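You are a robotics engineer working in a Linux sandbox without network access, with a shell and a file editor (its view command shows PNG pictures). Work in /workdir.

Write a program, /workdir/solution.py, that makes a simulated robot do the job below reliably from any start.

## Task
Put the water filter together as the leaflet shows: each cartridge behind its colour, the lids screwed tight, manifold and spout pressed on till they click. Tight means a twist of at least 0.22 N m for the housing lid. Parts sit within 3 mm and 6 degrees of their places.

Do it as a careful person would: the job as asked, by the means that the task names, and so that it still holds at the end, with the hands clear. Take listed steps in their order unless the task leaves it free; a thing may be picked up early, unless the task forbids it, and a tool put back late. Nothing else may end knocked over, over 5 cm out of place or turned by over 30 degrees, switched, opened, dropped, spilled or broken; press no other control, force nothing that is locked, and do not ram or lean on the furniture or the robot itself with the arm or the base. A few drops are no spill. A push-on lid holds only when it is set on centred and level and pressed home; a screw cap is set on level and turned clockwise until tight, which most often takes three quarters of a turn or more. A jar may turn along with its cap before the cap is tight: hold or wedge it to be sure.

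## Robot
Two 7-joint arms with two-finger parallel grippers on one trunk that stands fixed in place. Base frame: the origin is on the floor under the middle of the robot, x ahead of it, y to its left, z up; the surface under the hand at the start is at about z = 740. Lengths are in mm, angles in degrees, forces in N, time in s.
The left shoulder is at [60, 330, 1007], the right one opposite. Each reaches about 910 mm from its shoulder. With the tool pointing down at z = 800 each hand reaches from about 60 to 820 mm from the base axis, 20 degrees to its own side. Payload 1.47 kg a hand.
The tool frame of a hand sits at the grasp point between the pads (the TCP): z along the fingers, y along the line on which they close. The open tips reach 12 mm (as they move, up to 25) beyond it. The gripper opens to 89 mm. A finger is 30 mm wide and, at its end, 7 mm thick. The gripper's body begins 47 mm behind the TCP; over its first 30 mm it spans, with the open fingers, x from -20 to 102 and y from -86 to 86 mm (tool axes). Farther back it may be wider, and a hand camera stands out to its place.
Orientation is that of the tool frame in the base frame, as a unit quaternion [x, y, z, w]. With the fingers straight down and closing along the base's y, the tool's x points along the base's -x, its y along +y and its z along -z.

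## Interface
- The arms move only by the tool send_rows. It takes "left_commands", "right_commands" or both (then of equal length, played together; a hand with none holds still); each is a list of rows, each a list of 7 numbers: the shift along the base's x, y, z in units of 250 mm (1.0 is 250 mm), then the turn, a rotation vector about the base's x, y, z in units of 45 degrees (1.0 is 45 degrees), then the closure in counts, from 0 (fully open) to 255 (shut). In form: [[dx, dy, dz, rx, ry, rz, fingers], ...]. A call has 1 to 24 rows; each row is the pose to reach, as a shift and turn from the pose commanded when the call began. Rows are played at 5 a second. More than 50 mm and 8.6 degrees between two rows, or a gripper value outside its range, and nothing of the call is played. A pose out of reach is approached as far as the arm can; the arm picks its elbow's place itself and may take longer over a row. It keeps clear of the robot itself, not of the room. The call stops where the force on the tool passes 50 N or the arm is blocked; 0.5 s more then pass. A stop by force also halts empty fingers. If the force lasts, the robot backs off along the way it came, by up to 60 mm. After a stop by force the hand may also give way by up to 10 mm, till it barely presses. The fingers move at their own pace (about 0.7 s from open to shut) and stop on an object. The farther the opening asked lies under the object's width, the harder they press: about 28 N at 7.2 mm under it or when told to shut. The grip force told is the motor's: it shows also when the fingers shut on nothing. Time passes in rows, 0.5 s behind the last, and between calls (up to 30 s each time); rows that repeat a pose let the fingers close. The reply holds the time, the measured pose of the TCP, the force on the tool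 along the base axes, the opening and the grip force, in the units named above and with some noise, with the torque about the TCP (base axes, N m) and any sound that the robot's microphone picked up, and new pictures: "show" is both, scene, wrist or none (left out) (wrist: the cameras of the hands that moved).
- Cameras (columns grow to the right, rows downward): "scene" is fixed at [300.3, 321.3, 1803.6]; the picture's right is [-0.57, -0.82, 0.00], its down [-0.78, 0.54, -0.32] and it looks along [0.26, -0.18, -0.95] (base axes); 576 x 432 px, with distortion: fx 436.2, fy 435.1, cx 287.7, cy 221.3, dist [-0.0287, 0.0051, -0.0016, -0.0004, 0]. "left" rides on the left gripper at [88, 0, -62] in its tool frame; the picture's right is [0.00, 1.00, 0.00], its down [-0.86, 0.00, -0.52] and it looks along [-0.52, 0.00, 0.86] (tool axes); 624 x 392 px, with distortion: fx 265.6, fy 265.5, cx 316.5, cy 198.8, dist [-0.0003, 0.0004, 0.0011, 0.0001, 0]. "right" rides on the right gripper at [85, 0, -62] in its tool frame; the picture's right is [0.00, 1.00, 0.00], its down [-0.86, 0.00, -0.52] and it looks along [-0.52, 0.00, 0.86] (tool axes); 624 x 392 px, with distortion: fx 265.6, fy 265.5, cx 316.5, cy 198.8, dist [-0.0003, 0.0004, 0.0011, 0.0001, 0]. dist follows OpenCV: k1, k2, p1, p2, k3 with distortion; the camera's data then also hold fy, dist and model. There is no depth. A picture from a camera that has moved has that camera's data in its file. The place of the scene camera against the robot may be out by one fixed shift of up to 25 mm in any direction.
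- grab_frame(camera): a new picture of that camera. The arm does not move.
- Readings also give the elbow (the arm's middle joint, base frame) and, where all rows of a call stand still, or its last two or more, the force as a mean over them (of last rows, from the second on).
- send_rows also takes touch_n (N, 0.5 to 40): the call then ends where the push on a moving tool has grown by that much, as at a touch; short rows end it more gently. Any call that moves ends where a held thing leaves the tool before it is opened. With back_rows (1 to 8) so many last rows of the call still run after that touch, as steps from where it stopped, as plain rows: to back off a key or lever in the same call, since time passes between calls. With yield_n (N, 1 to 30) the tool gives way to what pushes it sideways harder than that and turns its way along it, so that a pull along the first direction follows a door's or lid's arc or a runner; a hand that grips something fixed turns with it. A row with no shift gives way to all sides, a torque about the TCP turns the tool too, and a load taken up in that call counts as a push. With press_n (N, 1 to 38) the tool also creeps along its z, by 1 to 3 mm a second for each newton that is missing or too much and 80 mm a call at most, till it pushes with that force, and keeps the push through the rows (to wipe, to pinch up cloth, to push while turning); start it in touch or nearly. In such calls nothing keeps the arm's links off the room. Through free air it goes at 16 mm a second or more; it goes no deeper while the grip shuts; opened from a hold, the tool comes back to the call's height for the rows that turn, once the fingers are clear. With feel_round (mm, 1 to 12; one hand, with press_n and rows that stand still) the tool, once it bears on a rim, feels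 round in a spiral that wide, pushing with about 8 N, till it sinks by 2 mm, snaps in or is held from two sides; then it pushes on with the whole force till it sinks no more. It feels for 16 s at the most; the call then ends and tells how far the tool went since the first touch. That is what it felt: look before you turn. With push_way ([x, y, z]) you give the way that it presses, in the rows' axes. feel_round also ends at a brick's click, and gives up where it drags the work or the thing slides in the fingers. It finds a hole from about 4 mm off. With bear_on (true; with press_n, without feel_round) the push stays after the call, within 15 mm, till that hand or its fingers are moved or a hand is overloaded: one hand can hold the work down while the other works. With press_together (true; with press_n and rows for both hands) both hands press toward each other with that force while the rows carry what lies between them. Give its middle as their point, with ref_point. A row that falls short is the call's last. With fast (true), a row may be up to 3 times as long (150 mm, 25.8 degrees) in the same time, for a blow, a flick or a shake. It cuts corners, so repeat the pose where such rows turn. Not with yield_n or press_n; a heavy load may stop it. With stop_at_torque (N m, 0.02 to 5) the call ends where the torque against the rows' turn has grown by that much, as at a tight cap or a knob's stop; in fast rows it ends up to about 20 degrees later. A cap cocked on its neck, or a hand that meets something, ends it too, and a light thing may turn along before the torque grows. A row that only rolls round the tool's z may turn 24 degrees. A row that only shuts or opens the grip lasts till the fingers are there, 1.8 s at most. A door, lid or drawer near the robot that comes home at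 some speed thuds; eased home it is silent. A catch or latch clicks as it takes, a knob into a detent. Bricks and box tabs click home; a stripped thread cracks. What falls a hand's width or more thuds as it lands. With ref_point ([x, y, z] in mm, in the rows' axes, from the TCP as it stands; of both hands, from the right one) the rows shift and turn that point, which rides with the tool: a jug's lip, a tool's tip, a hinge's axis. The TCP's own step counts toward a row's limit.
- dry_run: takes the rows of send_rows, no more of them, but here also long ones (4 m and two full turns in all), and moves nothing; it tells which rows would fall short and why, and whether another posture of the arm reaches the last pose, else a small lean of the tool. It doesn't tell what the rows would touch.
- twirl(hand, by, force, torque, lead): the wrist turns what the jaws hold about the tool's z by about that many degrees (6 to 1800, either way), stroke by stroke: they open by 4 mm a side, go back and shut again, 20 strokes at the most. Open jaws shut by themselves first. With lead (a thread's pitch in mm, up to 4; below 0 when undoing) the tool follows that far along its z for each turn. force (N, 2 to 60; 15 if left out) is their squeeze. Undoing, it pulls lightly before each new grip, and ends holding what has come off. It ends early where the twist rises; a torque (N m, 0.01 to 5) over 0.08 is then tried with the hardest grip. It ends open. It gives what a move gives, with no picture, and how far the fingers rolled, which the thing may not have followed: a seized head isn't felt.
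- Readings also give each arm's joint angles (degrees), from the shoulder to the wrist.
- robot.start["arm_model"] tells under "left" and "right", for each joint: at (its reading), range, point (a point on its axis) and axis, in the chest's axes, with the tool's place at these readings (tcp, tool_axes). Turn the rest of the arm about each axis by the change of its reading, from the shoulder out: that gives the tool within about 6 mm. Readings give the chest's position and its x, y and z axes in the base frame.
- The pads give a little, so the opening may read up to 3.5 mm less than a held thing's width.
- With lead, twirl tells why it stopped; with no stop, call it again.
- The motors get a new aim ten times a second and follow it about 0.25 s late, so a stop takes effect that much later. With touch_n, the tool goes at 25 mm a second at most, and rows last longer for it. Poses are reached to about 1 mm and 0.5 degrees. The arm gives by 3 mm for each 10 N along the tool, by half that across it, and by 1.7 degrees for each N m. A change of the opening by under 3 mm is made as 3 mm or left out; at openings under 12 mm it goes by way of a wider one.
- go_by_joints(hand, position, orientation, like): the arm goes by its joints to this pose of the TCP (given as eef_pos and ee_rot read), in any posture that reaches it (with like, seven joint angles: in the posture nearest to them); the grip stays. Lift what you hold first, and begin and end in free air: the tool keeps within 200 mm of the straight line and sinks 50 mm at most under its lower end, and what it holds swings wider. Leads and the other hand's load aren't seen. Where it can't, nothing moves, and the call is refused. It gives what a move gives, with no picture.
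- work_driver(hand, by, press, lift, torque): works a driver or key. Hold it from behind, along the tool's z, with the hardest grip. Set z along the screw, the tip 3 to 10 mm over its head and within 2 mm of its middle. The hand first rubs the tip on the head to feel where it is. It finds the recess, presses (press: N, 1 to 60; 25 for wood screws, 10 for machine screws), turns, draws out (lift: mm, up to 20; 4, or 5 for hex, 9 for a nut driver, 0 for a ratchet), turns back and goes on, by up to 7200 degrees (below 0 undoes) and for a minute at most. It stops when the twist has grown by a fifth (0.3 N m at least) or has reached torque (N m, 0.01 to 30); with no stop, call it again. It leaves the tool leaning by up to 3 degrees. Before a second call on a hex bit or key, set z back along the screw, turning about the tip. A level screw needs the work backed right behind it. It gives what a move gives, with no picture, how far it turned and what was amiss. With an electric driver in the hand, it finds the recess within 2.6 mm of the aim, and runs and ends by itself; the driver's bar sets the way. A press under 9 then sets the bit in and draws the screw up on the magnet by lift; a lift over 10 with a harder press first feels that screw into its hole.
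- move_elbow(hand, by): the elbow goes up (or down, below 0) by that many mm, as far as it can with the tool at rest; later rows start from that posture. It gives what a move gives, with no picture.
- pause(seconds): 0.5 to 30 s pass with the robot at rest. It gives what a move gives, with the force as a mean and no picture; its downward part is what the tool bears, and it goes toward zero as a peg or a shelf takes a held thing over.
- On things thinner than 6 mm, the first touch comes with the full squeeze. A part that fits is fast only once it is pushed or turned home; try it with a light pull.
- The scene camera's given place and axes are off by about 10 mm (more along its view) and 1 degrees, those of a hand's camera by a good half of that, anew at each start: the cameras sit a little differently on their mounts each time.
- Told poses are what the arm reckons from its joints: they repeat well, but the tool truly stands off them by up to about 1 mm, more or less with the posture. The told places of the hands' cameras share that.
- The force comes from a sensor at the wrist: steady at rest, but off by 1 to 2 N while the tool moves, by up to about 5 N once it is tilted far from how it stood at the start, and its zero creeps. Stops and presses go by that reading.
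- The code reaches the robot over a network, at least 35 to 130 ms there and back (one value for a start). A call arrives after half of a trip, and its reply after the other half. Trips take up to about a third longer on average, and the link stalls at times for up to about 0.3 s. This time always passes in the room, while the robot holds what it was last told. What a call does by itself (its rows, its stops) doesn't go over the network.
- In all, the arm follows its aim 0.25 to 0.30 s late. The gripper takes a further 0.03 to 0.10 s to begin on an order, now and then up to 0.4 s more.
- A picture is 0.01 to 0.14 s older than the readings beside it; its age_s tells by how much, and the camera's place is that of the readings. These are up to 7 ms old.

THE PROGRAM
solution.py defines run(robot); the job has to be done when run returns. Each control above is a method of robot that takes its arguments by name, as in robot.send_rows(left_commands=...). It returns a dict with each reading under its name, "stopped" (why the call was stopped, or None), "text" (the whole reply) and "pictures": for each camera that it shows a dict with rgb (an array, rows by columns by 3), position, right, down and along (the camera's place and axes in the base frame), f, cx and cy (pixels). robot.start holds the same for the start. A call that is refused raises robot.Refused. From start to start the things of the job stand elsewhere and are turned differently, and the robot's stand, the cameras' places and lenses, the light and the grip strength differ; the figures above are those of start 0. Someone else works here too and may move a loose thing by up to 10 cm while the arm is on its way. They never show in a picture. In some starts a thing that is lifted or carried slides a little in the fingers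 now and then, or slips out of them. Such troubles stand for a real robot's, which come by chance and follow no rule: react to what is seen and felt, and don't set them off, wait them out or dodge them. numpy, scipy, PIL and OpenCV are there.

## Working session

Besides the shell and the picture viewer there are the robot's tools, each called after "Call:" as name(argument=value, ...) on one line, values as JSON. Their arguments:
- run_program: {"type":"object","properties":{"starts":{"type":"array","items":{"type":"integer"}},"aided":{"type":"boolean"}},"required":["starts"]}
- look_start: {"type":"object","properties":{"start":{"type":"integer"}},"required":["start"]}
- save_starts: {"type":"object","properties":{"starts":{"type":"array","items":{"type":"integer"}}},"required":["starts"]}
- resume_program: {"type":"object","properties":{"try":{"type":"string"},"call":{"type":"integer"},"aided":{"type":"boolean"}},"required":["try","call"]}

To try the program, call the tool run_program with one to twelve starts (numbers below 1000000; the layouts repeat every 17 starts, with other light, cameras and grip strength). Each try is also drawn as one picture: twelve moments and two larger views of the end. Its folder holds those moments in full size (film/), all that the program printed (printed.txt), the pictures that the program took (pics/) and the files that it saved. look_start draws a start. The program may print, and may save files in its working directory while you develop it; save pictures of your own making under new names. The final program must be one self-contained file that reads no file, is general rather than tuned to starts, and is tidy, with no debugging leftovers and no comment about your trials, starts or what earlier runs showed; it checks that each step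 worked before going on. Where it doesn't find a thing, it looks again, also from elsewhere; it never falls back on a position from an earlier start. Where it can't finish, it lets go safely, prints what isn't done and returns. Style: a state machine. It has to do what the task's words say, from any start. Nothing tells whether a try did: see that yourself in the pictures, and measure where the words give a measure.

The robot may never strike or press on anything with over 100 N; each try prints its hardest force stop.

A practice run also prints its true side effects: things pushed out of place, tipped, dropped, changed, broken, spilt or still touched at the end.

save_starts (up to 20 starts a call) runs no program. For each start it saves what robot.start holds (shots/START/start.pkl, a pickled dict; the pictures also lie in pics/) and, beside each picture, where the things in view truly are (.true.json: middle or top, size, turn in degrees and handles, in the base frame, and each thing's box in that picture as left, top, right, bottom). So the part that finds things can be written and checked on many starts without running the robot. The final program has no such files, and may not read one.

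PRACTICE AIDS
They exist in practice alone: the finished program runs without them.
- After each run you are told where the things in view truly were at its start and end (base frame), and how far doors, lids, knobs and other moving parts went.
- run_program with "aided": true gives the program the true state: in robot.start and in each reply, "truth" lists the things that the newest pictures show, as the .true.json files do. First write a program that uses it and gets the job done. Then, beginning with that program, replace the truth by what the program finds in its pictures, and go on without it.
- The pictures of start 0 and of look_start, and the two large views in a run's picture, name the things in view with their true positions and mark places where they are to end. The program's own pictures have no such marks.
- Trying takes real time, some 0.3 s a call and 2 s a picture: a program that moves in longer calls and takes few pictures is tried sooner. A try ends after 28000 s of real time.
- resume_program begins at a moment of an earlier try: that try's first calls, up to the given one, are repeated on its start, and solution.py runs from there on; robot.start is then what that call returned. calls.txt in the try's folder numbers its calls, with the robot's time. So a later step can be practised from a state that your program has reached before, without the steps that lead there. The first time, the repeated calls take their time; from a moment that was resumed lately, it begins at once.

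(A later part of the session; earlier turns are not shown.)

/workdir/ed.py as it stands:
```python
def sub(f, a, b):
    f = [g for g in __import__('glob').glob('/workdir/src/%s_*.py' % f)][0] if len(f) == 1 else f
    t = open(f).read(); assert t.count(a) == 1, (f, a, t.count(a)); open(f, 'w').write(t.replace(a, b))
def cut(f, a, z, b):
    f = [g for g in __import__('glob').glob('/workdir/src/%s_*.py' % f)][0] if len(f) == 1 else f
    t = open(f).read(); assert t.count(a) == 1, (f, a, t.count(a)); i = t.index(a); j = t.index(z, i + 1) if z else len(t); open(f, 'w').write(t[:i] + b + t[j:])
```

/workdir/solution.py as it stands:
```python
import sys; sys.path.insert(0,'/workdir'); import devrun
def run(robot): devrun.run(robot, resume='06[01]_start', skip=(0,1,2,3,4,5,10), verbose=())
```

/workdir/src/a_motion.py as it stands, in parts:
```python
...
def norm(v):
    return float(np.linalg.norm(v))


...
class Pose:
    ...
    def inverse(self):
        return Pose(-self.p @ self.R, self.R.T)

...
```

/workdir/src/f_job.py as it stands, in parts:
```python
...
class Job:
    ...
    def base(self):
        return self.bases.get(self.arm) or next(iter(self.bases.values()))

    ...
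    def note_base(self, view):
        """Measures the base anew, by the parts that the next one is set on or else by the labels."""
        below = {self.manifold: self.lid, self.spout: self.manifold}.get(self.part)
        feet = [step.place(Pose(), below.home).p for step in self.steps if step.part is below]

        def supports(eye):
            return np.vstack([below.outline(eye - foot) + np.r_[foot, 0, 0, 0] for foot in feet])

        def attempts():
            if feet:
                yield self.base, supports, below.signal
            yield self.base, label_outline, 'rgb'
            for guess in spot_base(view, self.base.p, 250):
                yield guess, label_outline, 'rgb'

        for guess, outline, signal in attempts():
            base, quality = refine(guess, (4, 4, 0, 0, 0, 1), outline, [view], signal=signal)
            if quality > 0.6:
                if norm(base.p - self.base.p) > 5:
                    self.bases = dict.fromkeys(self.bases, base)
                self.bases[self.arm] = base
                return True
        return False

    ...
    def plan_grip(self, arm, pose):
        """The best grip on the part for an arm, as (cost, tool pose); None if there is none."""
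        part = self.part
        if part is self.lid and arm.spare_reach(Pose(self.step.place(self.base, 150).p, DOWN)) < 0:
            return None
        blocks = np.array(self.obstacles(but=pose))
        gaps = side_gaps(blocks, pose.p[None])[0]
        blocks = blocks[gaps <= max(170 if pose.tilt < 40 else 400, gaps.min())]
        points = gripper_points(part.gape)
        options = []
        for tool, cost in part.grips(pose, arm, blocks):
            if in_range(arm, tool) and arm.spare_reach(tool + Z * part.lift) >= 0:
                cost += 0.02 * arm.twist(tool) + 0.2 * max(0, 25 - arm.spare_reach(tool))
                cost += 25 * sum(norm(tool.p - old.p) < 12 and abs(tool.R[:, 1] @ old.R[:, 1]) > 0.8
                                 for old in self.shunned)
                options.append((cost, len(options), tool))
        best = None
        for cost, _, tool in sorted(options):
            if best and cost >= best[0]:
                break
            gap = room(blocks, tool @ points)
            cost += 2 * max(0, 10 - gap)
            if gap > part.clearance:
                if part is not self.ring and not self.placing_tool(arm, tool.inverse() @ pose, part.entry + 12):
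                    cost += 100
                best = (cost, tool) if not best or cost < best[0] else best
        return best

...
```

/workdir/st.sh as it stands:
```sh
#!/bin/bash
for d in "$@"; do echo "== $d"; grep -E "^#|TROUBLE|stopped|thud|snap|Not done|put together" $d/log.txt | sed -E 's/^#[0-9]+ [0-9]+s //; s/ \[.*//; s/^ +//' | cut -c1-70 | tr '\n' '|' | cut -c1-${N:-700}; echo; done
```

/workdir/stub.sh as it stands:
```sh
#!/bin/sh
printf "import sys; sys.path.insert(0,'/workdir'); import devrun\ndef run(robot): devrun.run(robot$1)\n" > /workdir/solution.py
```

View /workdir/tmp/a.png

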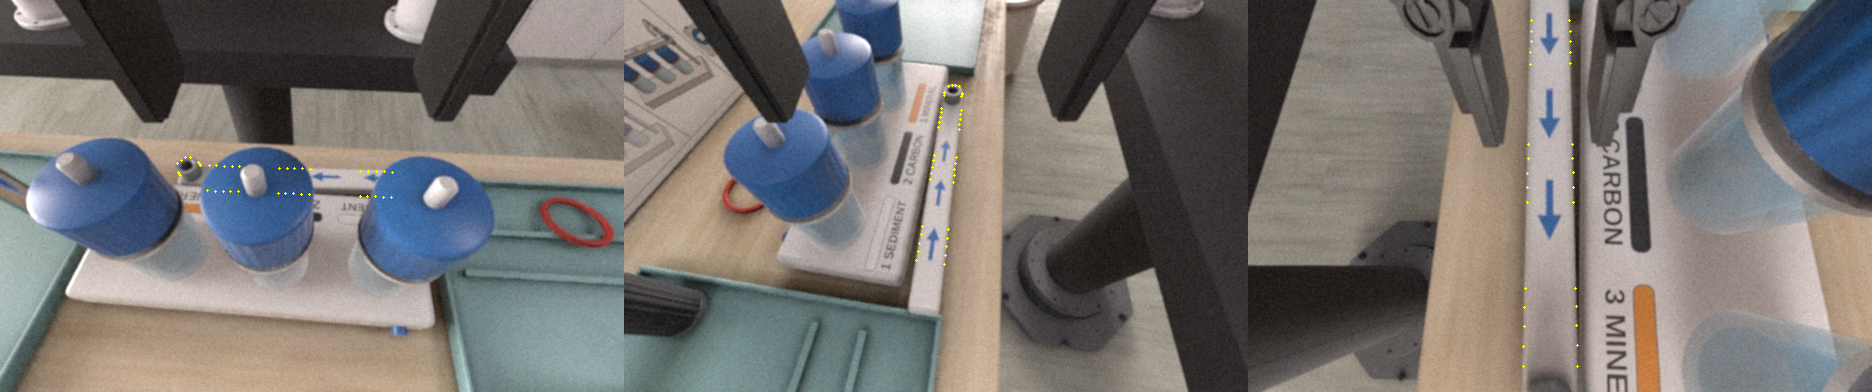

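```bash
cd /workdir && cat > e.py <<'E'
from ed import *
sub('f','''                if norm(base.p - self.base.p) > 5:
                    self.bases = dict.fromkeys(self.bases, base)
                self.bases[self.arm] = base
''','''                motion = base @ self.base.inverse()
                self.bases = {arm: motion @ pose for arm, pose in self.bases.items()}
''')
sub('f','''                cost += 25 * sum(norm(tool.p - old.p) < 12 and abs(tool.R[:, 1] @ old.R[:, 1]) > 0.8
                                 for old in self.shunned)
                options.append((cost, len(options), tool))
''','''                failures = sum(norm(tool.p - old.p) < 12 and abs(tool.R[:, 1] @ old.R[:, 1]) > 0.8
                               for old in self.shunned)
                if failures < 3 or part is self.spout:
                    options.append((cost + 25 * failures, len(options), tool))
''')
E
python e.py
```

```text
(no output)
```

Call:
resume_program(try="061_start67", call=155, aided=true)

```text
start 67: the program ran to its end; ended at 817 s after 130 calls; force stops 0; side effects: none; picture: runs/073_start67/film.png
truly, at the start (base frame, mm): water filter base middle [497.0, 112.0, 817.0], turned -90.0 degrees; sediment cartridge middle [595.0, 410.0, 796.0], turned -90.0 degrees; sealing ring middle [490.0, 571.0, 751.0], turned -61.0 degrees; carbon cartridge middle [614.0, 305.0, 796.0], turned 123.0 degrees; sealing ring middle [444.0, 413.0, 754.0], turned -129.0 degrees; mineral cartridge middle [614.0, 461.0, 796.0], turned -96.0 degrees; sealing ring middle [623.0, 180.0, 742.0], turned 117.0 degrees; housing lid middle [455.0, -105.0, 772.0], turned -92.0 degrees; housing lid middle [453.0, -188.0, 772.0], turned -92.0 degrees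; housing lid middle [451.0, -271.0, 772.0], turned -92.0 degrees; pipe manifold middle [543.0, -191.0, 767.0], turned -92.0 degrees; swivel spout middle [618.0, -189.0, 795.0], turned 179.0 degrees; filter lid tray middle [528.0, -190.0, 758.0], turned -92.0 degrees; cartridge tray middle [535.0, 410.0, 748.0], turned -90.0 degrees
truly, at the end (base frame, mm): water filter base middle [493.0, 111.0, 817.0], turned -91.0 degrees; sediment cartridge middle [595.0, 410.0, 796.0], turned -90.0 degrees; sealing ring middle [490.0, 571.0, 751.0], turned -61.0 degrees; carbon cartridge middle [614.0, 305.0, 796.0], turned 123.0 degrees; sealing ring middle [444.0, 413.0, 754.0], turned -129.0 degrees; mineral cartridge middle [614.0, 461.0, 796.0], turned -96.0 degrees; sealing ring middle [623.0, 180.0, 742.0], turned 117.0 degrees; housing lid middle [501.0, 46.0, 866.0], turned 87.0 degrees; housing lid middle [502.0, 131.0, 866.0], turned 128.0 degrees; housing lid middle [504.0, 216.0, 866.0], turned 128.0 degrees; pipe manifold middle [502.0, 101.0, 902.0], turned -91.0 degrees; swivel spout middle [618.0, -189.0, 795.0], turned 179.0 degrees; cartridge tray middle [535.0, 410.0, 748.0], turned -90.0 degrees
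```

```bash
cd /workdir && N=1500 ./st.sh runs/073_start*
```

```text
== runs/073_start67
seek|find|TROUBLE it is not where it was seen left|recover|find|pick|drag|find|TROUBLE it is not where it was seen left|recover|find|pick|align|hand_over|put_down|find|pick|align|set_on|press|#122 heard snap ([-0.2, 0.0, -0.2],|check|finish|> The water filter is put together.|
```

```bash
cd /workdir && mkdir -p tmp/src_073 && cp src/*.py tmp/src_073/ && ./stub.sh ", skip=(0,1,2,3,4,5,10), drop=(9,), verbose=()"
```

```text
(no output)
```

Call:
run_program(starts=[70,71,72,73,74,75,76,77,78,79,80,81], aided=true)

```text
start 70: the program ran to its end; ended at 655 s after 239 calls; force stops 0; side effects: none; picture: runs/074_start70/film.png
truly, at the start (base frame, mm): water filter base middle [499.0, 55.0, 817.0], turned -91.0 degrees; sediment cartridge middle [595.0, 360.0, 796.0], turned -90.0 degrees; sealing ring middle [660.0, 496.0, 753.0], turned -169.0 degrees; carbon cartridge middle [605.0, 295.0, 796.0], turned 25.0 degrees; sealing ring middle [393.0, 414.0, 755.0], turned -104.0 degrees; mineral cartridge middle [595.0, 443.0, 796.0], turned -90.0 degrees; sealing ring middle [630.0, 213.0, 753.0], turned 170.0 degrees; housing lid middle [460.0, -177.0, 772.0], turned -90.0 degrees; housing lid middle [460.0, -260.0, 772.0], turned -90.0 degrees; housing lid middle [474.0, -354.0, 772.0], turned 149.0 degrees; pipe manifold middle [550.0, -260.0, 767.0], turned -90.0 degrees; swivel spout middle [625.0, -256.0, 795.0], turned -180.0 degrees; cartridge tray middle [535.0, 360.0, 748.0], turned -90.0 degrees; filter lid tray middle [535.0, -260.0, 758.0], turned -90.0 degrees; water filter leaflet middle [798.0, 73.0, 873.0], turned -87.0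 degrees
truly, at the end (base frame, mm): water filter base middle [496.0, 54.0, 817.0], turned -95.0 degrees; sediment cartridge middle [595.0, 360.0, 796.0], turned -90.0 degrees; sealing ring middle [660.0, 496.0, 753.0], turned -169.0 degrees; carbon cartridge middle [605.0, 295.0, 796.0], turned 25.0 degrees; sealing ring middle [393.0, 414.0, 755.0], turned -104.0 degrees; mineral cartridge middle [595.0, 443.0, 796.0], turned -90.0 degrees; sealing ring middle [630.0, 213.0, 753.0], turned 170.0 degrees; housing lid middle [500.0, -11.0, 866.0], turned 95.0 degrees; housing lid middle [514.0, 158.0, 866.0], turned 135.0 degrees; housing lid middle [507.0, 73.0, 866.0], turned 13.0 degrees; pipe manifold middle [609.0, 29.0, 761.0], turned -94.0 degrees; swivel spout middle [625.0, -256.0, 795.0], turned -180.0 degrees; water filter leaflet middle [798.0, 73.0, 873.0], turned -87.0 degrees; filter lid tray middle [535.0, -260.0, 758.0], turned -90.0 degrees; cartridge tray middle [535.0, 360.0, 748.0], turned -90.0 degrees

start 71: the program ran to its end; ended at 622 s after 229 calls; force stops 0; side effects: none; picture: runs/074_start71/film.png
truly, at the start (base frame, mm): water filter base middle [572.0, 159.0, 817.0], turned -94.0 degrees; sediment cartridge middle [632.0, 481.0, 796.0], turned -70.0 degrees; sealing ring middle [636.0, 635.0, 742.0], turned 162.0 degrees; carbon cartridge middle [628.0, 365.0, 796.0], turned 31.0 degrees; sealing ring middle [763.0, 517.0, 742.0], turned -46.0 degrees; mineral cartridge middle [645.0, 543.0, 796.0], turned -90.0 degrees; sealing ring middle [501.0, 584.0, 758.0], turned -178.0 degrees; housing lid middle [489.0, -89.0, 772.0], turned 84.0 degrees; housing lid middle [507.0, -166.0, 772.0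], turned -89.0 degrees; housing lid middle [508.0, -249.0, 772.0], turned -89.0 degrees; pipe manifold middle [597.0, -164.0, 767.0], turned -89.0 degrees; swivel spout middle [672.0, -159.0, 795.0], turned -179.0 degrees; cartridge tray middle [585.0, 460.0, 748.0], turned -90.0 degrees; filter lid tray middle [582.0, -165.0, 758.0], turned -89.0 degrees
truly, at the end (base frame, mm): water filter base middle [570.0, 160.0, 817.0], turned -96.0 degrees; sediment cartridge middle [632.0, 481.0, 796.0], turned -70.0 degrees; sealing ring middle [636.0, 635.0, 742.0], turned 162.0 degrees; carbon cartridge middle [628.0, 365.0, 796.0], turned 31.0 degrees; sealing ring middle [763.0, 517.0, 742.0], turned -46.0 degrees; mineral cartridge middle [645.0, 543.0, 796.0], turned -90.0 degrees; sealing ring middle [501.0, 584.0, 758.0], turned -178.0 degrees; housing lid middle [590.0, 263.0, 866.0], turned -132.0 degrees; housing lid middle [581.0, 179.0, 866.0], turned 65.0 degrees; housing lid middle [573.0, 94.0, 866.0], turned 114.0 degrees; pipe manifold middle [578.0, 149.0, 902.0], turned -96.0 degrees; swivel spout middle [672.0, -159.0, 795.0], turned -179.0 degrees; cartridge tray middle [585.0, 460.0, 748.0], turned -90.0 degrees

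start 72: the program ran to its end; ended at 1555 s after 473 calls; force stops 0; side effects: none; picture: runs/074_start72/film.png
truly, at the start (base frame, mm): water filter base middle [574.0, 50.0, 817.0], turned -97.0 degrees; sediment cartridge middle [629.0, 342.0, 796.0], turned -115.0 degrees; sealing ring middle [544.0, 525.0, 742.0], turned -15.0 degrees; carbon cartridge middle [642.0, 247.0, 796.0], turned 162.0 degrees; sealing ring middle [429.0, 348.0, 757.0], turned -29.0 degrees; mineral cartridge middle [630.0, 438.0, 796.0], turned -91.0 degrees; sealing ring middle [734.0, 340.0, 742.0], turned 173.0 degrees; housing lid middle [506.0, -179.0, 772.0], turned -91.0 degrees; housing lid middle [504.0, -262.0, 772.0], turned -91.0 degrees; housing lid middle [503.0, -345.0, 772.0], turned -91.0 degrees; pipe manifold middle [594.0, -264.0, 767.0], turned -91.0 degrees; swivel spout middle [669.0, -262.0, 795.0], turned 179.0 degrees; filter lid tray middle [579.0, -263.0, 758.0], turned -91.0 degrees; cartridge tray middle [568.0, 357.0, 748.0], turned -91.0 degrees
truly, at the end (base frame, mm): water filter base middle [571.0, 50.0, 817.0], turned -98.0 degrees; sediment cartridge middle [629.0, 342.0, 796.0], turned -115.0 degrees; sealing ring middle [544.0, 525.0, 742.0], turned -15.0 degrees; carbon cartridge middle [642.0, 247.0, 796.0], turned 162.0 degrees; sealing ring middle [429.0, 348.0, 757.0], turned -29.0 degrees; mineral cartridge middle [630.0, 438.0, 796.0], turned -91.0 degrees; sealing ring middle [734.0, 340.0, 742.0], turned 173.0 degrees; housing lid middle [595.0, 153.0, 866.0], turned 61.0 degrees; housing lid middle [571.0, -15.0, 866.0], turned 71.0 degrees; housing lid middle [583.0, 69.0, 866.0], turned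 130.0 degrees; pipe manifold middle [439.0, -19.0, 756.0], turned -97.0 degrees; swivel spout middle [669.0, -261.0, 795.0], turned 179.0 degrees; cartridge tray middle [568.0, 357.0, 748.0], turned -91.0 degrees

start 73: the program ran to its end; ended at 599 s after 225 calls; force stops 0; side effects: none; picture: runs/074_start73/film.png
truly, at the start (base frame, mm): water filter base middle [557.0, 190.0, 817.0], turned -88.0 degrees; sediment cartridge middle [649.0, 499.0, 796.0], turned -135.0 degrees; sealing ring middle [574.0, 603.0, 753.0], turned 101.0 degrees; carbon cartridge middle [645.0, 427.0, 796.0], turned -90.0 degrees; sealing ring middle [433.0, 354.0, 751.0], turned 50.0 degrees; mineral cartridge middle [645.0, 593.0, 796.0], turned -90.0 degrees; sealing ring middle [519.0, 692.0, 742.0], turned -172.0 degrees; housing lid middle [511.0, -8.0, 772.0], turned -20.0 degrees; housing lid middle [510.0, -110.0, 772.0], turned -90.0 degrees; housing lid middle [495.0, -212.0, 772.0], turned 2.0 degrees; pipe manifold middle [600.0, -110.0, 767.0], turned -90.0 degrees; swivel spout middle [675.0, -106.0, 795.0], turned -180.0 degrees; cartridge tray middle [585.0, 510.0, 748.0], turned -90.0 degrees; filter lid tray middle [585.0, -110.0, 758.0], turned -90.0 degrees
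truly, at the end (base frame, mm): water filter base middle [555.0, 192.0, 817.0], turned -92.0 degrees; sediment cartridge middle [649.0, 499.0, 796.0], turned -135.0 degrees; sealing ring middle [574.0, 603.0, 753.0], turned 101.0 degrees; carbon cartridge middle [645.0, 427.0, 796.0], turned -90.0 degrees; sealing ring middle [433.0, 354.0, 751.0], turned 50.0 degrees; mineral cartridge middle [645.0, 593.0, 796.0], turned -90.0 degrees; sealing ring middle [519.0, 692.0, 742.0], turned -172.0 degrees; housing lid middle [567.0, 297.0, 866.0], turned 139.0 degrees; housing lid middle [565.0, 212.0, 866.0], turned 118.0 degrees; housing lid middle [562.0, 127.0, 866.0], turned -172.0 degrees; pipe manifold middle [564.0, 182.0, 902.0], turned -92.0 degrees; swivel spout middle [675.0, -106.0, 795.0], turned -179.0 degrees; cartridge tray middle [585.0, 510.0, 748.0], turned -90.0 degrees

start 74: the program ran to its end; ended at 955 s after 366 calls; force stops 0; side effects: none; picture: runs/074_start74/film.png
truly, at the start (base frame, mm): water filter base middle [452.0, 198.0, 817.0], turned -91.0 degrees; sediment cartridge middle [545.0, 510.0, 796.0], turned -90.0 degrees; sealing ring middle [472.0, 658.0, 753.0], turned 77.0 degrees; carbon cartridge middle [563.0, 410.0, 796.0], turned 134.0 degrees; sealing ring middle [340.0, 274.0, 742.0], turned 12.0 degrees; mineral cartridge middle [545.0, 593.0, 796.0], turned -90.0 degrees; sealing ring middle [487.0, 420.0, 748.0], turned 75.0 degrees; housing lid middle [437.0, -30.0, 772.0], turned -115.0 degrees; housing lid middle [410.0, -110.0, 772.0], turned -90.0 degrees; housing lid middle [410.0, -193.0, 772.0], turned -90.0 degrees; pipe manifold middle [500.0, -110.0, 767.0], turned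 -90.0 degrees; swivel spout middle [575.0, -106.0, 795.0], turned -180.0 degrees; filter lid tray middle [485.0, -110.0, 758.0], turned -90.0 degrees; cartridge tray middle [485.0, 510.0, 748.0], turned -90.0 degrees
truly, at the end (base frame, mm): water filter base middle [452.0, 197.0, 817.0], turned -92.0 degrees; sediment cartridge middle [545.0, 510.0, 796.0], turned -90.0 degrees; carbon cartridge middle [563.0, 410.0, 796.0], turned 134.0 degrees; sealing ring middle [340.0, 274.0, 742.0], turned 12.0 degrees; mineral cartridge middle [545.0, 593.0, 796.0], turned -90.0 degrees; sealing ring middle [487.0, 420.0, 748.0], turned 75.0 degrees; housing lid middle [465.0, 302.0, 866.0], turned 70.0 degrees; housing lid middle [461.0, 217.0, 866.0], turned 88.0 degrees; housing lid middle [458.0, 132.0, 866.0], turned 56.0 degrees; pipe manifold middle [460.0, 187.0, 902.0], turned -93.0 degrees; swivel spout middle [575.0, -106.0, 795.0], turned -180.0 degrees; cartridge tray middle [485.0, 510.0, 748.0], turned -90.0 degrees

start 75: the program ran to its end; ended at 677 s after 254 calls; force stops 0; side effects: none; picture: runs/074_start75/film.png
truly, at the start (base frame, mm): water filter base middle [576.0, 38.0, 817.0], turned -91.0 degrees; sediment cartridge middle [645.0, 360.0, 796.0], turned -90.0 degrees; sealing ring middle [434.0, 292.0, 752.0], turned 74.0 degrees; carbon cartridge middle [662.0, 253.0, 796.0], turned 45.0 degrees; sealing ring middle [477.0, 441.0, 754.0], turned 48.0 degrees; mineral cartridge middle [646.0, 413.0, 796.0], turned 18.0 degrees; sealing ring middle [724.0, 355.0, 757.0], turned -155.0 degrees; housing lid middle [513.0, -163.0, 772.0], turned -63.0 degrees; housing lid middle [510.0, -260.0, 772.0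], turned -90.0 degrees; housing lid middle [510.0, -343.0, 772.0], turned -90.0 degrees; pipe manifold middle [600.0, -260.0, 767.0], turned -90.0 degrees; swivel spout middle [675.0, -256.0, 795.0], turned -180.0 degrees; filter lid tray middle [585.0, -260.0, 758.0], turned -90.0 degrees
truly, at the end (base frame, mm): water filter base middle [574.0, 38.0, 817.0], turned -92.0 degrees; sediment cartridge middle [645.0, 360.0, 796.0], turned -90.0 degrees; sealing ring middle [434.0, 292.0, 752.0], turned 74.0 degrees; carbon cartridge middle [662.0, 253.0, 796.0], turned 45.0 degrees; sealing ring middle [477.0, 441.0, 754.0], turned 48.0 degrees; mineral cartridge middle [646.0, 413.0, 796.0], turned 18.0 degrees; sealing ring middle [724.0, 355.0, 757.0], turned -155.0 degrees; housing lid middle [580.0, -27.0, 866.0], turned 157.0 degrees; housing lid middle [583.0, 58.0, 866.0], turned 118.0 degrees; housing lid middle [586.0, 143.0, 866.0], turned 139.0 degrees; pipe manifold middle [582.0, 28.0, 902.0], turned -92.0 degrees; swivel spout middle [675.0, -256.0, 795.0], turned -180.0 degrees; cartridge tray middle [585.0, 360.0, 748.0], turned -90.0 degrees

start 76: the program ran to its end; ended at 604 s after 226 calls; force stops 0; side effects: none; picture: runs/074_start76/film.png
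truly, at the start (base frame, mm): water filter base middle [631.0, 99.0, 817.0], turned -94.0 degrees; sediment cartridge middle [730.0, 445.0, 796.0], turned 35.0 degrees; sealing ring middle [845.0, 398.0, 751.0], turned 77.0 degrees; carbon cartridge middle [745.0, 327.0, 796.0], turned -90.0 degrees; sealing ring middle [829.0, 500.0, 754.0], turned -73.0 degrees; mineral cartridge middle [700.0, 640.0, 790.0], turned -35.0 degrees; sealing ring middle [717.0, 516.0, 754.0], turned 79.0 degrees; housing lid middle [588.0, -132.0, 772.0], turned -86.0 degrees; housing lid middle [594.0, -214.0, 772.0], turned -86.0 degrees; housing lid middle [599.0, -297.0, 772.0], turned -86.0 degrees; pipe manifold middle [683.0, -208.0, 767.0], turned -86.0 degrees; swivel spout middle [758.0, -200.0, 795.0], turned -176.0 degrees
truly, at the end (base frame, mm): water filter base middle [630.0, 100.0, 817.0], turned -95.0 degrees; sediment cartridge middle [730.0, 445.0, 796.0], turned 35.0 degrees; sealing ring middle [845.0, 398.0, 751.0], turned 77.0 degrees; carbon cartridge middle [745.0, 327.0, 796.0], turned -90.0 degrees; sealing ring middle [829.0, 500.0, 754.0], turned -73.0 degrees; mineral cartridge middle [700.0, 640.0, 790.0], turned -35.0 degrees; sealing ring middle [717.0, 516.0, 754.0], turned 79.0 degrees; housing lid middle [648.0, 203.0, 866.0], turned 68.0 degrees; housing lid middle [641.0, 119.0, 866.0], turned -11.0 degrees; housing lid middle [633.0, 34.0, 866.0], turned 119.0 degrees; pipe manifold middle [638.0, 89.0, 902.0], turned -95.0 degrees; swivel spout middle [758.0, -199.0, 795.0], turned -176.0 degrees

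start 77: the program ran to its end; ended at 630 s after 227 calls; force stops 0; side effects: none; picture: runs/074_start77/film.png
truly, at the start (base frame, mm): water filter base middle [435.0, 160.0, 817.0], turned -90.0 degrees; sediment cartridge middle [523.0, 465.0, 796.0], turned 18.0 degrees; sealing ring middle [457.0, 566.0, 758.0], turned 89.0 degrees; carbon cartridge middle [543.0, 377.0, 796.0], turned -89.0 degrees; sealing ring middle [363.0, 465.0, 755.0], turned 149.0 degrees; mineral cartridge middle [535.0, 549.0, 796.0], turned -72.0 degrees; sealing ring middle [361.0, 364.0, 756.0], turned 141.0 degrees; housing lid middle [404.0, -72.0, 772.0], turned -94.0 degrees; housing lid middle [398.0, -155.0, 772.0], turned -94.0 degrees; housing lid middle [392.0, -238.0, 772.0], turned -94.0 degrees; pipe manifold middle [488.0, -161.0, 767.0], turned -94.0 degrees; swivel spout middle [563.0, -162.0, 795.0], turned 176.0 degrees; filter lid tray middle [473.0, -160.0, 758.0], turned -94.0 degrees; cartridge tray middle [482.0, 459.0, 748.0], turned -89.0 degrees; water filter leaflet middle [748.0, 163.0, 873.0], turned -94.0 degrees
truly, at the end (base frame, mm): water filter base middle [434.0, 159.0, 817.0], turned -90.0 degrees; sediment cartridge middle [523.0, 465.0, 796.0], turned 18.0 degrees; sealing ring middle [457.0, 566.0, 758.0], turned 89.0 degrees; carbon cartridge middle [543.0, 377.0, 796.0], turned -89.0 degrees; sealing ring middle [363.0, 465.0, 755.0], turned 149.0 degrees; mineral cartridge middle [535.0, 549.0, 796.0], turned -72.0 degrees; sealing ring middle [361.0, 364.0, 756.0], turned 141.0 degrees; housing lid middle [443.0, 94.0, 866.0], turned 86.0 degrees; housing lid middle [443.0, 179.0, 866.0], turned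 -160.0 degrees; housing lid middle [444.0, 264.0, 866.0], turned 136.0 degrees; pipe manifold middle [443.0, 149.0, 902.0], turned -90.0 degrees; swivel spout middle [563.0, -162.0, 795.0], turned 176.0 degrees; cartridge tray middle [482.0, 459.0, 748.0], turned -89.0 degrees

start 78: the program ran to its end; ended at 586 s after 204 calls; force stops 0; side effects: none; picture: runs/074_start78/film.png
truly, at the start (base frame, mm): water filter base middle [476.0, 207.0, 817.0], turned -88.0 degrees; sediment cartridge middle [559.0, 484.0, 796.0], turned 111.0 degrees; sealing ring middle [558.0, 569.0, 748.0], turned 70.0 degrees; carbon cartridge middle [544.0, 412.0, 796.0], turned 139.0 degrees; sealing ring middle [391.0, 498.0, 754.0], turned -55.0 degrees; mineral cartridge middle [478.0, 735.0, 790.0], turned 116.0 degrees; sealing ring middle [630.0, 460.0, 754.0], turned 167.0 degrees; housing lid middle [410.0, -23.0, 772.0], turned -79.0 degrees; housing lid middle [390.0, -98.0, 772.0], turned -93.0 degrees; housing lid middle [385.0, -181.0, 772.0], turned -93.0 degrees; pipe manifold middle [479.0, -102.0, 767.0], turned -93.0 degrees; swivel spout middle [554.0, -102.0, 795.0], turned 177.0 degrees; cartridge tray middle [485.0, 510.0, 748.0], turned -90.0 degrees; filter lid tray middle [465.0, -101.0, 758.0], turned -93.0 degrees
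truly, at the end (base frame, mm): water filter base middle [477.0, 208.0, 817.0], turned -88.0 degrees; sediment cartridge middle [559.0, 484.0, 796.0], turned 111.0 degrees; sealing ring middle [558.0, 569.0, 748.0], turned 70.0 degrees; carbon cartridge middle [544.0, 412.0, 796.0], turned 139.0 degrees; sealing ring middle [391.0, 498.0, 754.0], turned -55.0 degrees; mineral cartridge middle [478.0, 735.0, 790.0], turned 116.0 degrees; sealing ring middle [630.0, 460.0, 754.0], turned 167.0 degrees; housing lid middle [483.0, 313.0, 866.0], turned 103.0 degrees; housing lid middle [487.0, 143.0, 866.0], turned 88.0 degrees; housing lid middle [485.0, 228.0, 866.0], turned 139.0 degrees; pipe manifold middle [486.0, 198.0, 902.0], turned -89.0 degrees; swivel spout middle [554.0, -102.0, 795.0], turned 177.0 degrees; cartridge tray middle [485.0, 510.0, 748.0], turned -90.0 degrees

start 79: the program ran to its end; ended at 773 s after 290 calls; force stops 0; side effects: none; picture: runs/074_start79/film.png
truly, at the start (base frame, mm): water filter base middle [496.0, 101.0, 817.0], turned -97.0 degrees; sediment cartridge middle [580.0, 440.0, 796.0], turned -62.0 degrees; sealing ring middle [633.0, 223.0, 742.0], turned 26.0 degrees; carbon cartridge middle [600.0, 351.0, 796.0], turned -45.0 degrees; sealing ring middle [421.0, 438.0, 755.0], turned 91.0 degrees; mineral cartridge middle [466.0, 612.0, 790.0], turned -116.0 degrees; sealing ring middle [679.0, 538.0, 752.0], turned -128.0 degrees; housing lid middle [451.0, -131.0, 772.0], turned -90.0 degrees; housing lid middle [450.0, -214.0, 772.0], turned -90.0 degrees; housing lid middle [450.0, -297.0, 772.0], turned -90.0 degrees; pipe manifold middle [540.0, -214.0, 767.0], turned -90.0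 degrees; swivel spout middle [615.0, -210.0, 795.0], turned -180.0 degrees; cartridge tray middle [535.0, 410.0, 748.0], turned -90.0 degrees; filter lid tray middle [525.0, -214.0, 758.0], turned -90.0 degrees
truly, at the end (base frame, mm): water filter base middle [492.0, 102.0, 817.0], turned -99.0 degrees; sediment cartridge middle [580.0, 440.0, 796.0], turned -62.0 degrees; sealing ring middle [633.0, 223.0, 742.0], turned 26.0 degrees; carbon cartridge middle [600.0, 351.0, 796.0], turned -45.0 degrees; sealing ring middle [421.0, 438.0, 755.0], turned 91.0 degrees; mineral cartridge middle [466.0, 612.0, 790.0], turned -116.0 degrees; sealing ring middle [679.0, 538.0, 752.0], turned -128.0 degrees; housing lid middle [490.0, 36.0, 866.0], turned 91.0 degrees; housing lid middle [504.0, 120.0, 866.0], turned 121.0 degrees; pipe manifold middle [499.0, 90.0, 902.0], turned -99.0 degrees; swivel spout middle [615.0, -210.0, 795.0], turned -180.0 degrees; cartridge tray middle [535.0, 410.0, 748.0], turned -90.0 degrees

start 80: the program ran to its end; ended at 721 s after 261 calls; force stops 0; side effects: none; picture: runs/074_start80/film.png
truly, at the start (base frame, mm): water filter base middle [561.0, 95.0, 817.0], turned -90.0 degrees; sediment cartridge middle [630.0, 441.0, 796.0], turned -7.0 degrees; sealing ring middle [730.0, 393.0, 742.0], turned 75.0 degrees; carbon cartridge middle [616.0, 312.0, 796.0], turned -92.0 degrees; sealing ring middle [428.0, 201.0, 742.0], turned -173.0 degrees; mineral cartridge middle [766.0, 473.0, 790.0], turned -174.0 degrees; sealing ring middle [456.0, 393.0, 753.0], turned -74.0 degrees; housing lid middle [526.0, -127.0, 772.0], turned -108.0 degrees; housing lid middle [521.0, -224.0,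 772.0], turned 94.0 degrees; housing lid middle [520.0, -304.0, 772.0], turned 94.0 degrees; pipe manifold middle [592.0, -216.0, 767.0], turned -90.0 degrees; swivel spout middle [667.0, -211.0, 795.0], turned -179.0 degrees; filter lid tray middle [577.0, -216.0, 758.0], turned -90.0 degrees; cartridge tray middle [560.0, 397.0, 748.0], turned -92.0 degrees
truly, at the end (base frame, mm): water filter base middle [560.0, 95.0, 817.0], turned -91.0 degrees; sediment cartridge middle [630.0, 441.0, 796.0], turned -7.0 degrees; sealing ring middle [730.0, 393.0, 742.0], turned 75.0 degrees; carbon cartridge middle [616.0, 312.0, 796.0], turned -92.0 degrees; sealing ring middle [428.0, 201.0, 742.0], turned -173.0 degrees; mineral cartridge middle [766.0, 473.0, 790.0], turned -174.0 degrees; sealing ring middle [456.0, 393.0, 753.0], turned -74.0 degrees; housing lid middle [571.0, 200.0, 866.0], turned 102.0 degrees; housing lid middle [568.0, 30.0, 866.0], turned -30.0 degrees; housing lid middle [569.0, 115.0, 867.0], turned -35.0 degrees; pipe manifold middle [480.0, 99.0, 761.0], turned -91.0 degrees; swivel spout middle [667.0, -211.0, 795.0], turned -179.0 degrees; cartridge tray middle [560.0, 397.0, 748.0], turned -92.0 degrees

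start 81: the program ran to its end; ended at 752 s after 296 calls; force stops 0; side effects: none; picture: runs/074_start81/film.png
truly, at the start (base frame, mm): water filter base middle [591.0, 56.0, 817.0], turned -87.0 degrees; sediment cartridge middle [679.0, 361.0, 796.0], turned -93.0 degrees; sealing ring middle [606.0, 533.0, 742.0], turned -12.0 degrees; carbon cartridge middle [695.0, 277.0, 796.0], turned -90.0 degrees; sealing ring middle [804.0, 370.0, 742.0], turned 51.0 degrees; mineral cartridge middle [691.0, 471.0, 796.0], turned -98.0 degrees; sealing ring middle [712.0, 52.0, 742.0], turned 103.0 degrees; housing lid middle [533.0, -184.0, 772.0], turned -84.0 degrees; housing lid middle [542.0, -266.0, 772.0], turned -84.0 degrees; housing lid middle [550.0, -349.0, 772.0], turned -84.0 degrees; pipe manifold middle [631.0, -257.0, 767.0], turned -84.0 degrees; swivel spout middle [705.0, -246.0, 795.0], turned -174.0 degrees; filter lid tray middle [616.0, -259.0, 758.0], turned -84.0 degrees
truly, at the end (base frame, mm): water filter base middle [587.0, 56.0, 817.0], turned -91.0 degrees; sediment cartridge middle [679.0, 361.0, 796.0], turned -93.0 degrees; sealing ring middle [606.0, 533.0, 742.0], turned -12.0 degrees; carbon cartridge middle [695.0, 277.0, 796.0], turned -90.0 degrees; sealing ring middle [804.0, 370.0, 742.0], turned 51.0 degrees; mineral cartridge middle [691.0, 471.0, 796.0], turned -98.0 degrees; sealing ring middle [711.0, 52.0, 742.0], turned 103.0 degrees; housing lid middle [598.0, 161.0, 866.0], turned 62.0 degrees; housing lid middle [597.0, 76.0, 866.0], turned 135.0 degrees; housing lid middle [596.0, -9.0, 866.0], turned 127.0 degrees; pipe manifold middle [596.0, 46.0, 902.0], turned -91.0 degrees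; swivel spout middle [705.0, -246.0, 795.0], turned -174.0 degrees
```

```bash
cd /workdir && cat > st2.sh <<'E'
#!/bin/bash
# states from the first drop on
for d in runs/$1_start*; do echo "== ${d#runs/} $(tail -1 $d/log.txt | cut -c1-50) $(grep -m1 'loose \[' $d/log.txt | cut -c1-90)"; sed -n '/DROPPED/,$p' $d/log.txt | grep -E "^#|TROUBLE|stopped|thud" | sed -E 's/^#[0-9]+ [0-9]+s //; s/ \[.*//; s/^ +//; s/TROUBLE /!/' | grep -v "^recover" | cut -c1-32 | tr '\n' '|' | cut -c1-${N:-260}; done
E
chmod +x st2.sh; ./st2.sh 074
```

```text
== 074_start70    > Not done: manifold    loose [([482.0, -134.0, 776.0], 93, 'err [ 1.2 -0.5  0.4] tilt 92.7/93')]
!it slipped out of the fingers r|seek|find|pick|align|hand_over|put_down|!the arm did not get through lef|put_down|!the arm did not get through lef|put_down|!the arm did not get through lef|put_down|!the arm did not get through lef|put_down|!the arm did not ge
== 074_start71    > The water filter is put together.    loose [([590.0, -137.0, 746.0], 0, 'err [-0.  -0.5 -5. ] tilt 0.0/3')]
!it slipped out of the fingers r|seek|find|pick|!it is not where it was seen rig|find|pick|!it is not where it was seen rig|find|pick|!it is not where it was seen rig|find|pick|!it is not where it was seen rig|find|pick|align|set_on|press|check|finish|
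== 074_start72    > Not done: manifold    loose [([533.0, -165.0, 746.0], 0, 'err [-0.5  0.8  0.5] tilt 0.0/0')]
!it slipped out of the fingers r|seek|find|!it is not where it was seen rig|find|sweep|find|!it is not where it was seen rig|find|!it is not where it was seen lef|find|sweep|find|!it is not where it was seen rig|find|!it is not where it was seen lef|find|sweep
== 074_start73    > The water filter is put together.    loose [([591.0, -87.0, 746.0], 0, 'err [-0.3 -0.3 -5. ] tilt 0.0/2')]
!it slipped out of the fingers l|seek|find|pick|!it is not where it was seen lef|find|pick|!it is not where it was seen lef|find|pick|align|set_on|press|check|finish|
== 074_start74    > The water filter is put together.    loose [([629.0, 238.0, 767.0], 89, 'err [ 1.  -1.  -1.1] tilt 89.3/90'), ([410.0, -110.
!it slipped out of the fingers r|seek|find|pick|align|hand_over|put_down|find|pick|align|set_on|press|check|finish|
== 074_start75    > The water filter is put together.    loose [([478.0, 29.0, 752.0], 88, 'err [-0.1  0.   0.8] tilt 88.3/90')]
!it slipped out of the fingers r|seek|find|pick|align|hand_over|put_down|find|pick|align|set_on|press|check|finish|
== 074_start76    > The water filter is put together.    loose [([543.0, 168.0, 740.0], 0, 'err [-0.5  0.2  0. ] tilt 0.0/0')]
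!it slipped out of the fingers r|seek|find|pick|align|set_on|press|check|finish|
== 074_start77    > The water filter is put together.    loose [([475.0, -125.0, 746.0], 0, 'err [ 0.2 -0.9  0. ] tilt 0.0/0')]
!it slipped out of the fingers r|seek|find|pick|align|set_on|lift_off|align|set_on|press|check|finish|
== 074_start78    > The water filter is put together.    loose [([469.0, -77.0, 746.0], 0, 'err [-0.6 -0.  -5. ] tilt 0.0/2')]
!it slipped out of the fingers r|seek|find|pick|align|set_on|press|check|finish|
== 074_start79    > The water filter is put together.    loose []
!it slipped out of the fingers r|seek|find|sweep|find|pick|align|hand_over|put_down|find|pick|!it is not where it was seen rig|find|pick|align|set_on|press|check|finish|
== 074_start80    > Not done: manifold    loose [([481.0, 99.0, 740.0], 0, 'err [ 1.2 -0.2  0. ] tilt 0.0/0'), ([479.0, 140.0, 73
!it slipped out of the fingers r|seek|find|pick|!the fingers met something on th|find|pick|!the fingers met something on th|find|pick|!the fingers met something on th|find|pick|drag|!there is no way to grip it left|find|pick|drag|!there is no way to grip it le
== 074_start81    > The water filter is put together.    loose [([552.0, -84.0, 784.0], 93, 'err [1.9 0.6 0.5] tilt 92.9/93')]
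!it slipped out of the fingers r|seek|find|pick|align|hand_over|put_down|find|pick|align|set_on|lift_off|align|set_on|lift_off|align|set_on|lift_off|align|set_on|lift_off|align|set_on|press|check|finish|
```

```bash
cd /workdir && ls && wc -l src/*.py && cat stub.sh && cat build.py && ls runs | tail -15
```

```text
__pycache__
ba.py
bm.py
build.py
collect.py
dev.py
devrun.py
dr.py
dr.sh
e.py
ed.py
fallback_036.py
fallback_062.py
final.py
fit0.py
geo.py
lib0.py
lib1.py
log.txt
main0.py
pics
rs.py
runs
shots
show.py
sm.sh
solution.py
src
st.sh
st2.sh
start0
stub.sh
t.py
t10.py
t11.py
t12.py
t13.py
t14.py
t15.py
t16.py
t17.py
t18.py
t19.py
t2.py
t20.py
t21.py
t22.py
t23.py
t24.py
t25.py
t26.py
t27.py
t3.py
t4.py
t5.py
t6.py
t7.py
t8.py
t9.py
tmp
tr.py
  266 src/a_motion.py
  207 src/b_vision.py
   88 src/c_base.py
  584 src/d_parts.py
   58 src/e_plan.py
  857 src/f_job.py
 2060 total
#!/bin/sh
printf "import sys; sys.path.insert(0,'/workdir'); import devrun\ndef run(robot): devrun.run(robot$1)\n" > /workdir/solution.py
import glob
out = []
for f in sorted(glob.glob('src/[a-z]_*.py')):
    t = ''.join(l for l in open(f) if not l.rstrip().endswith('# dev')).strip('\n')
    out.append(t)
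open('final.py', 'w').write('\n\n\n'.join(out) + '\n')
071_start60
072_start51
073_start67
074_start70
074_start71
074_start72
074_start73
074_start74
074_start75
074_start76
074_start77
074_start78
074_start79
074_start80
074_start81
```

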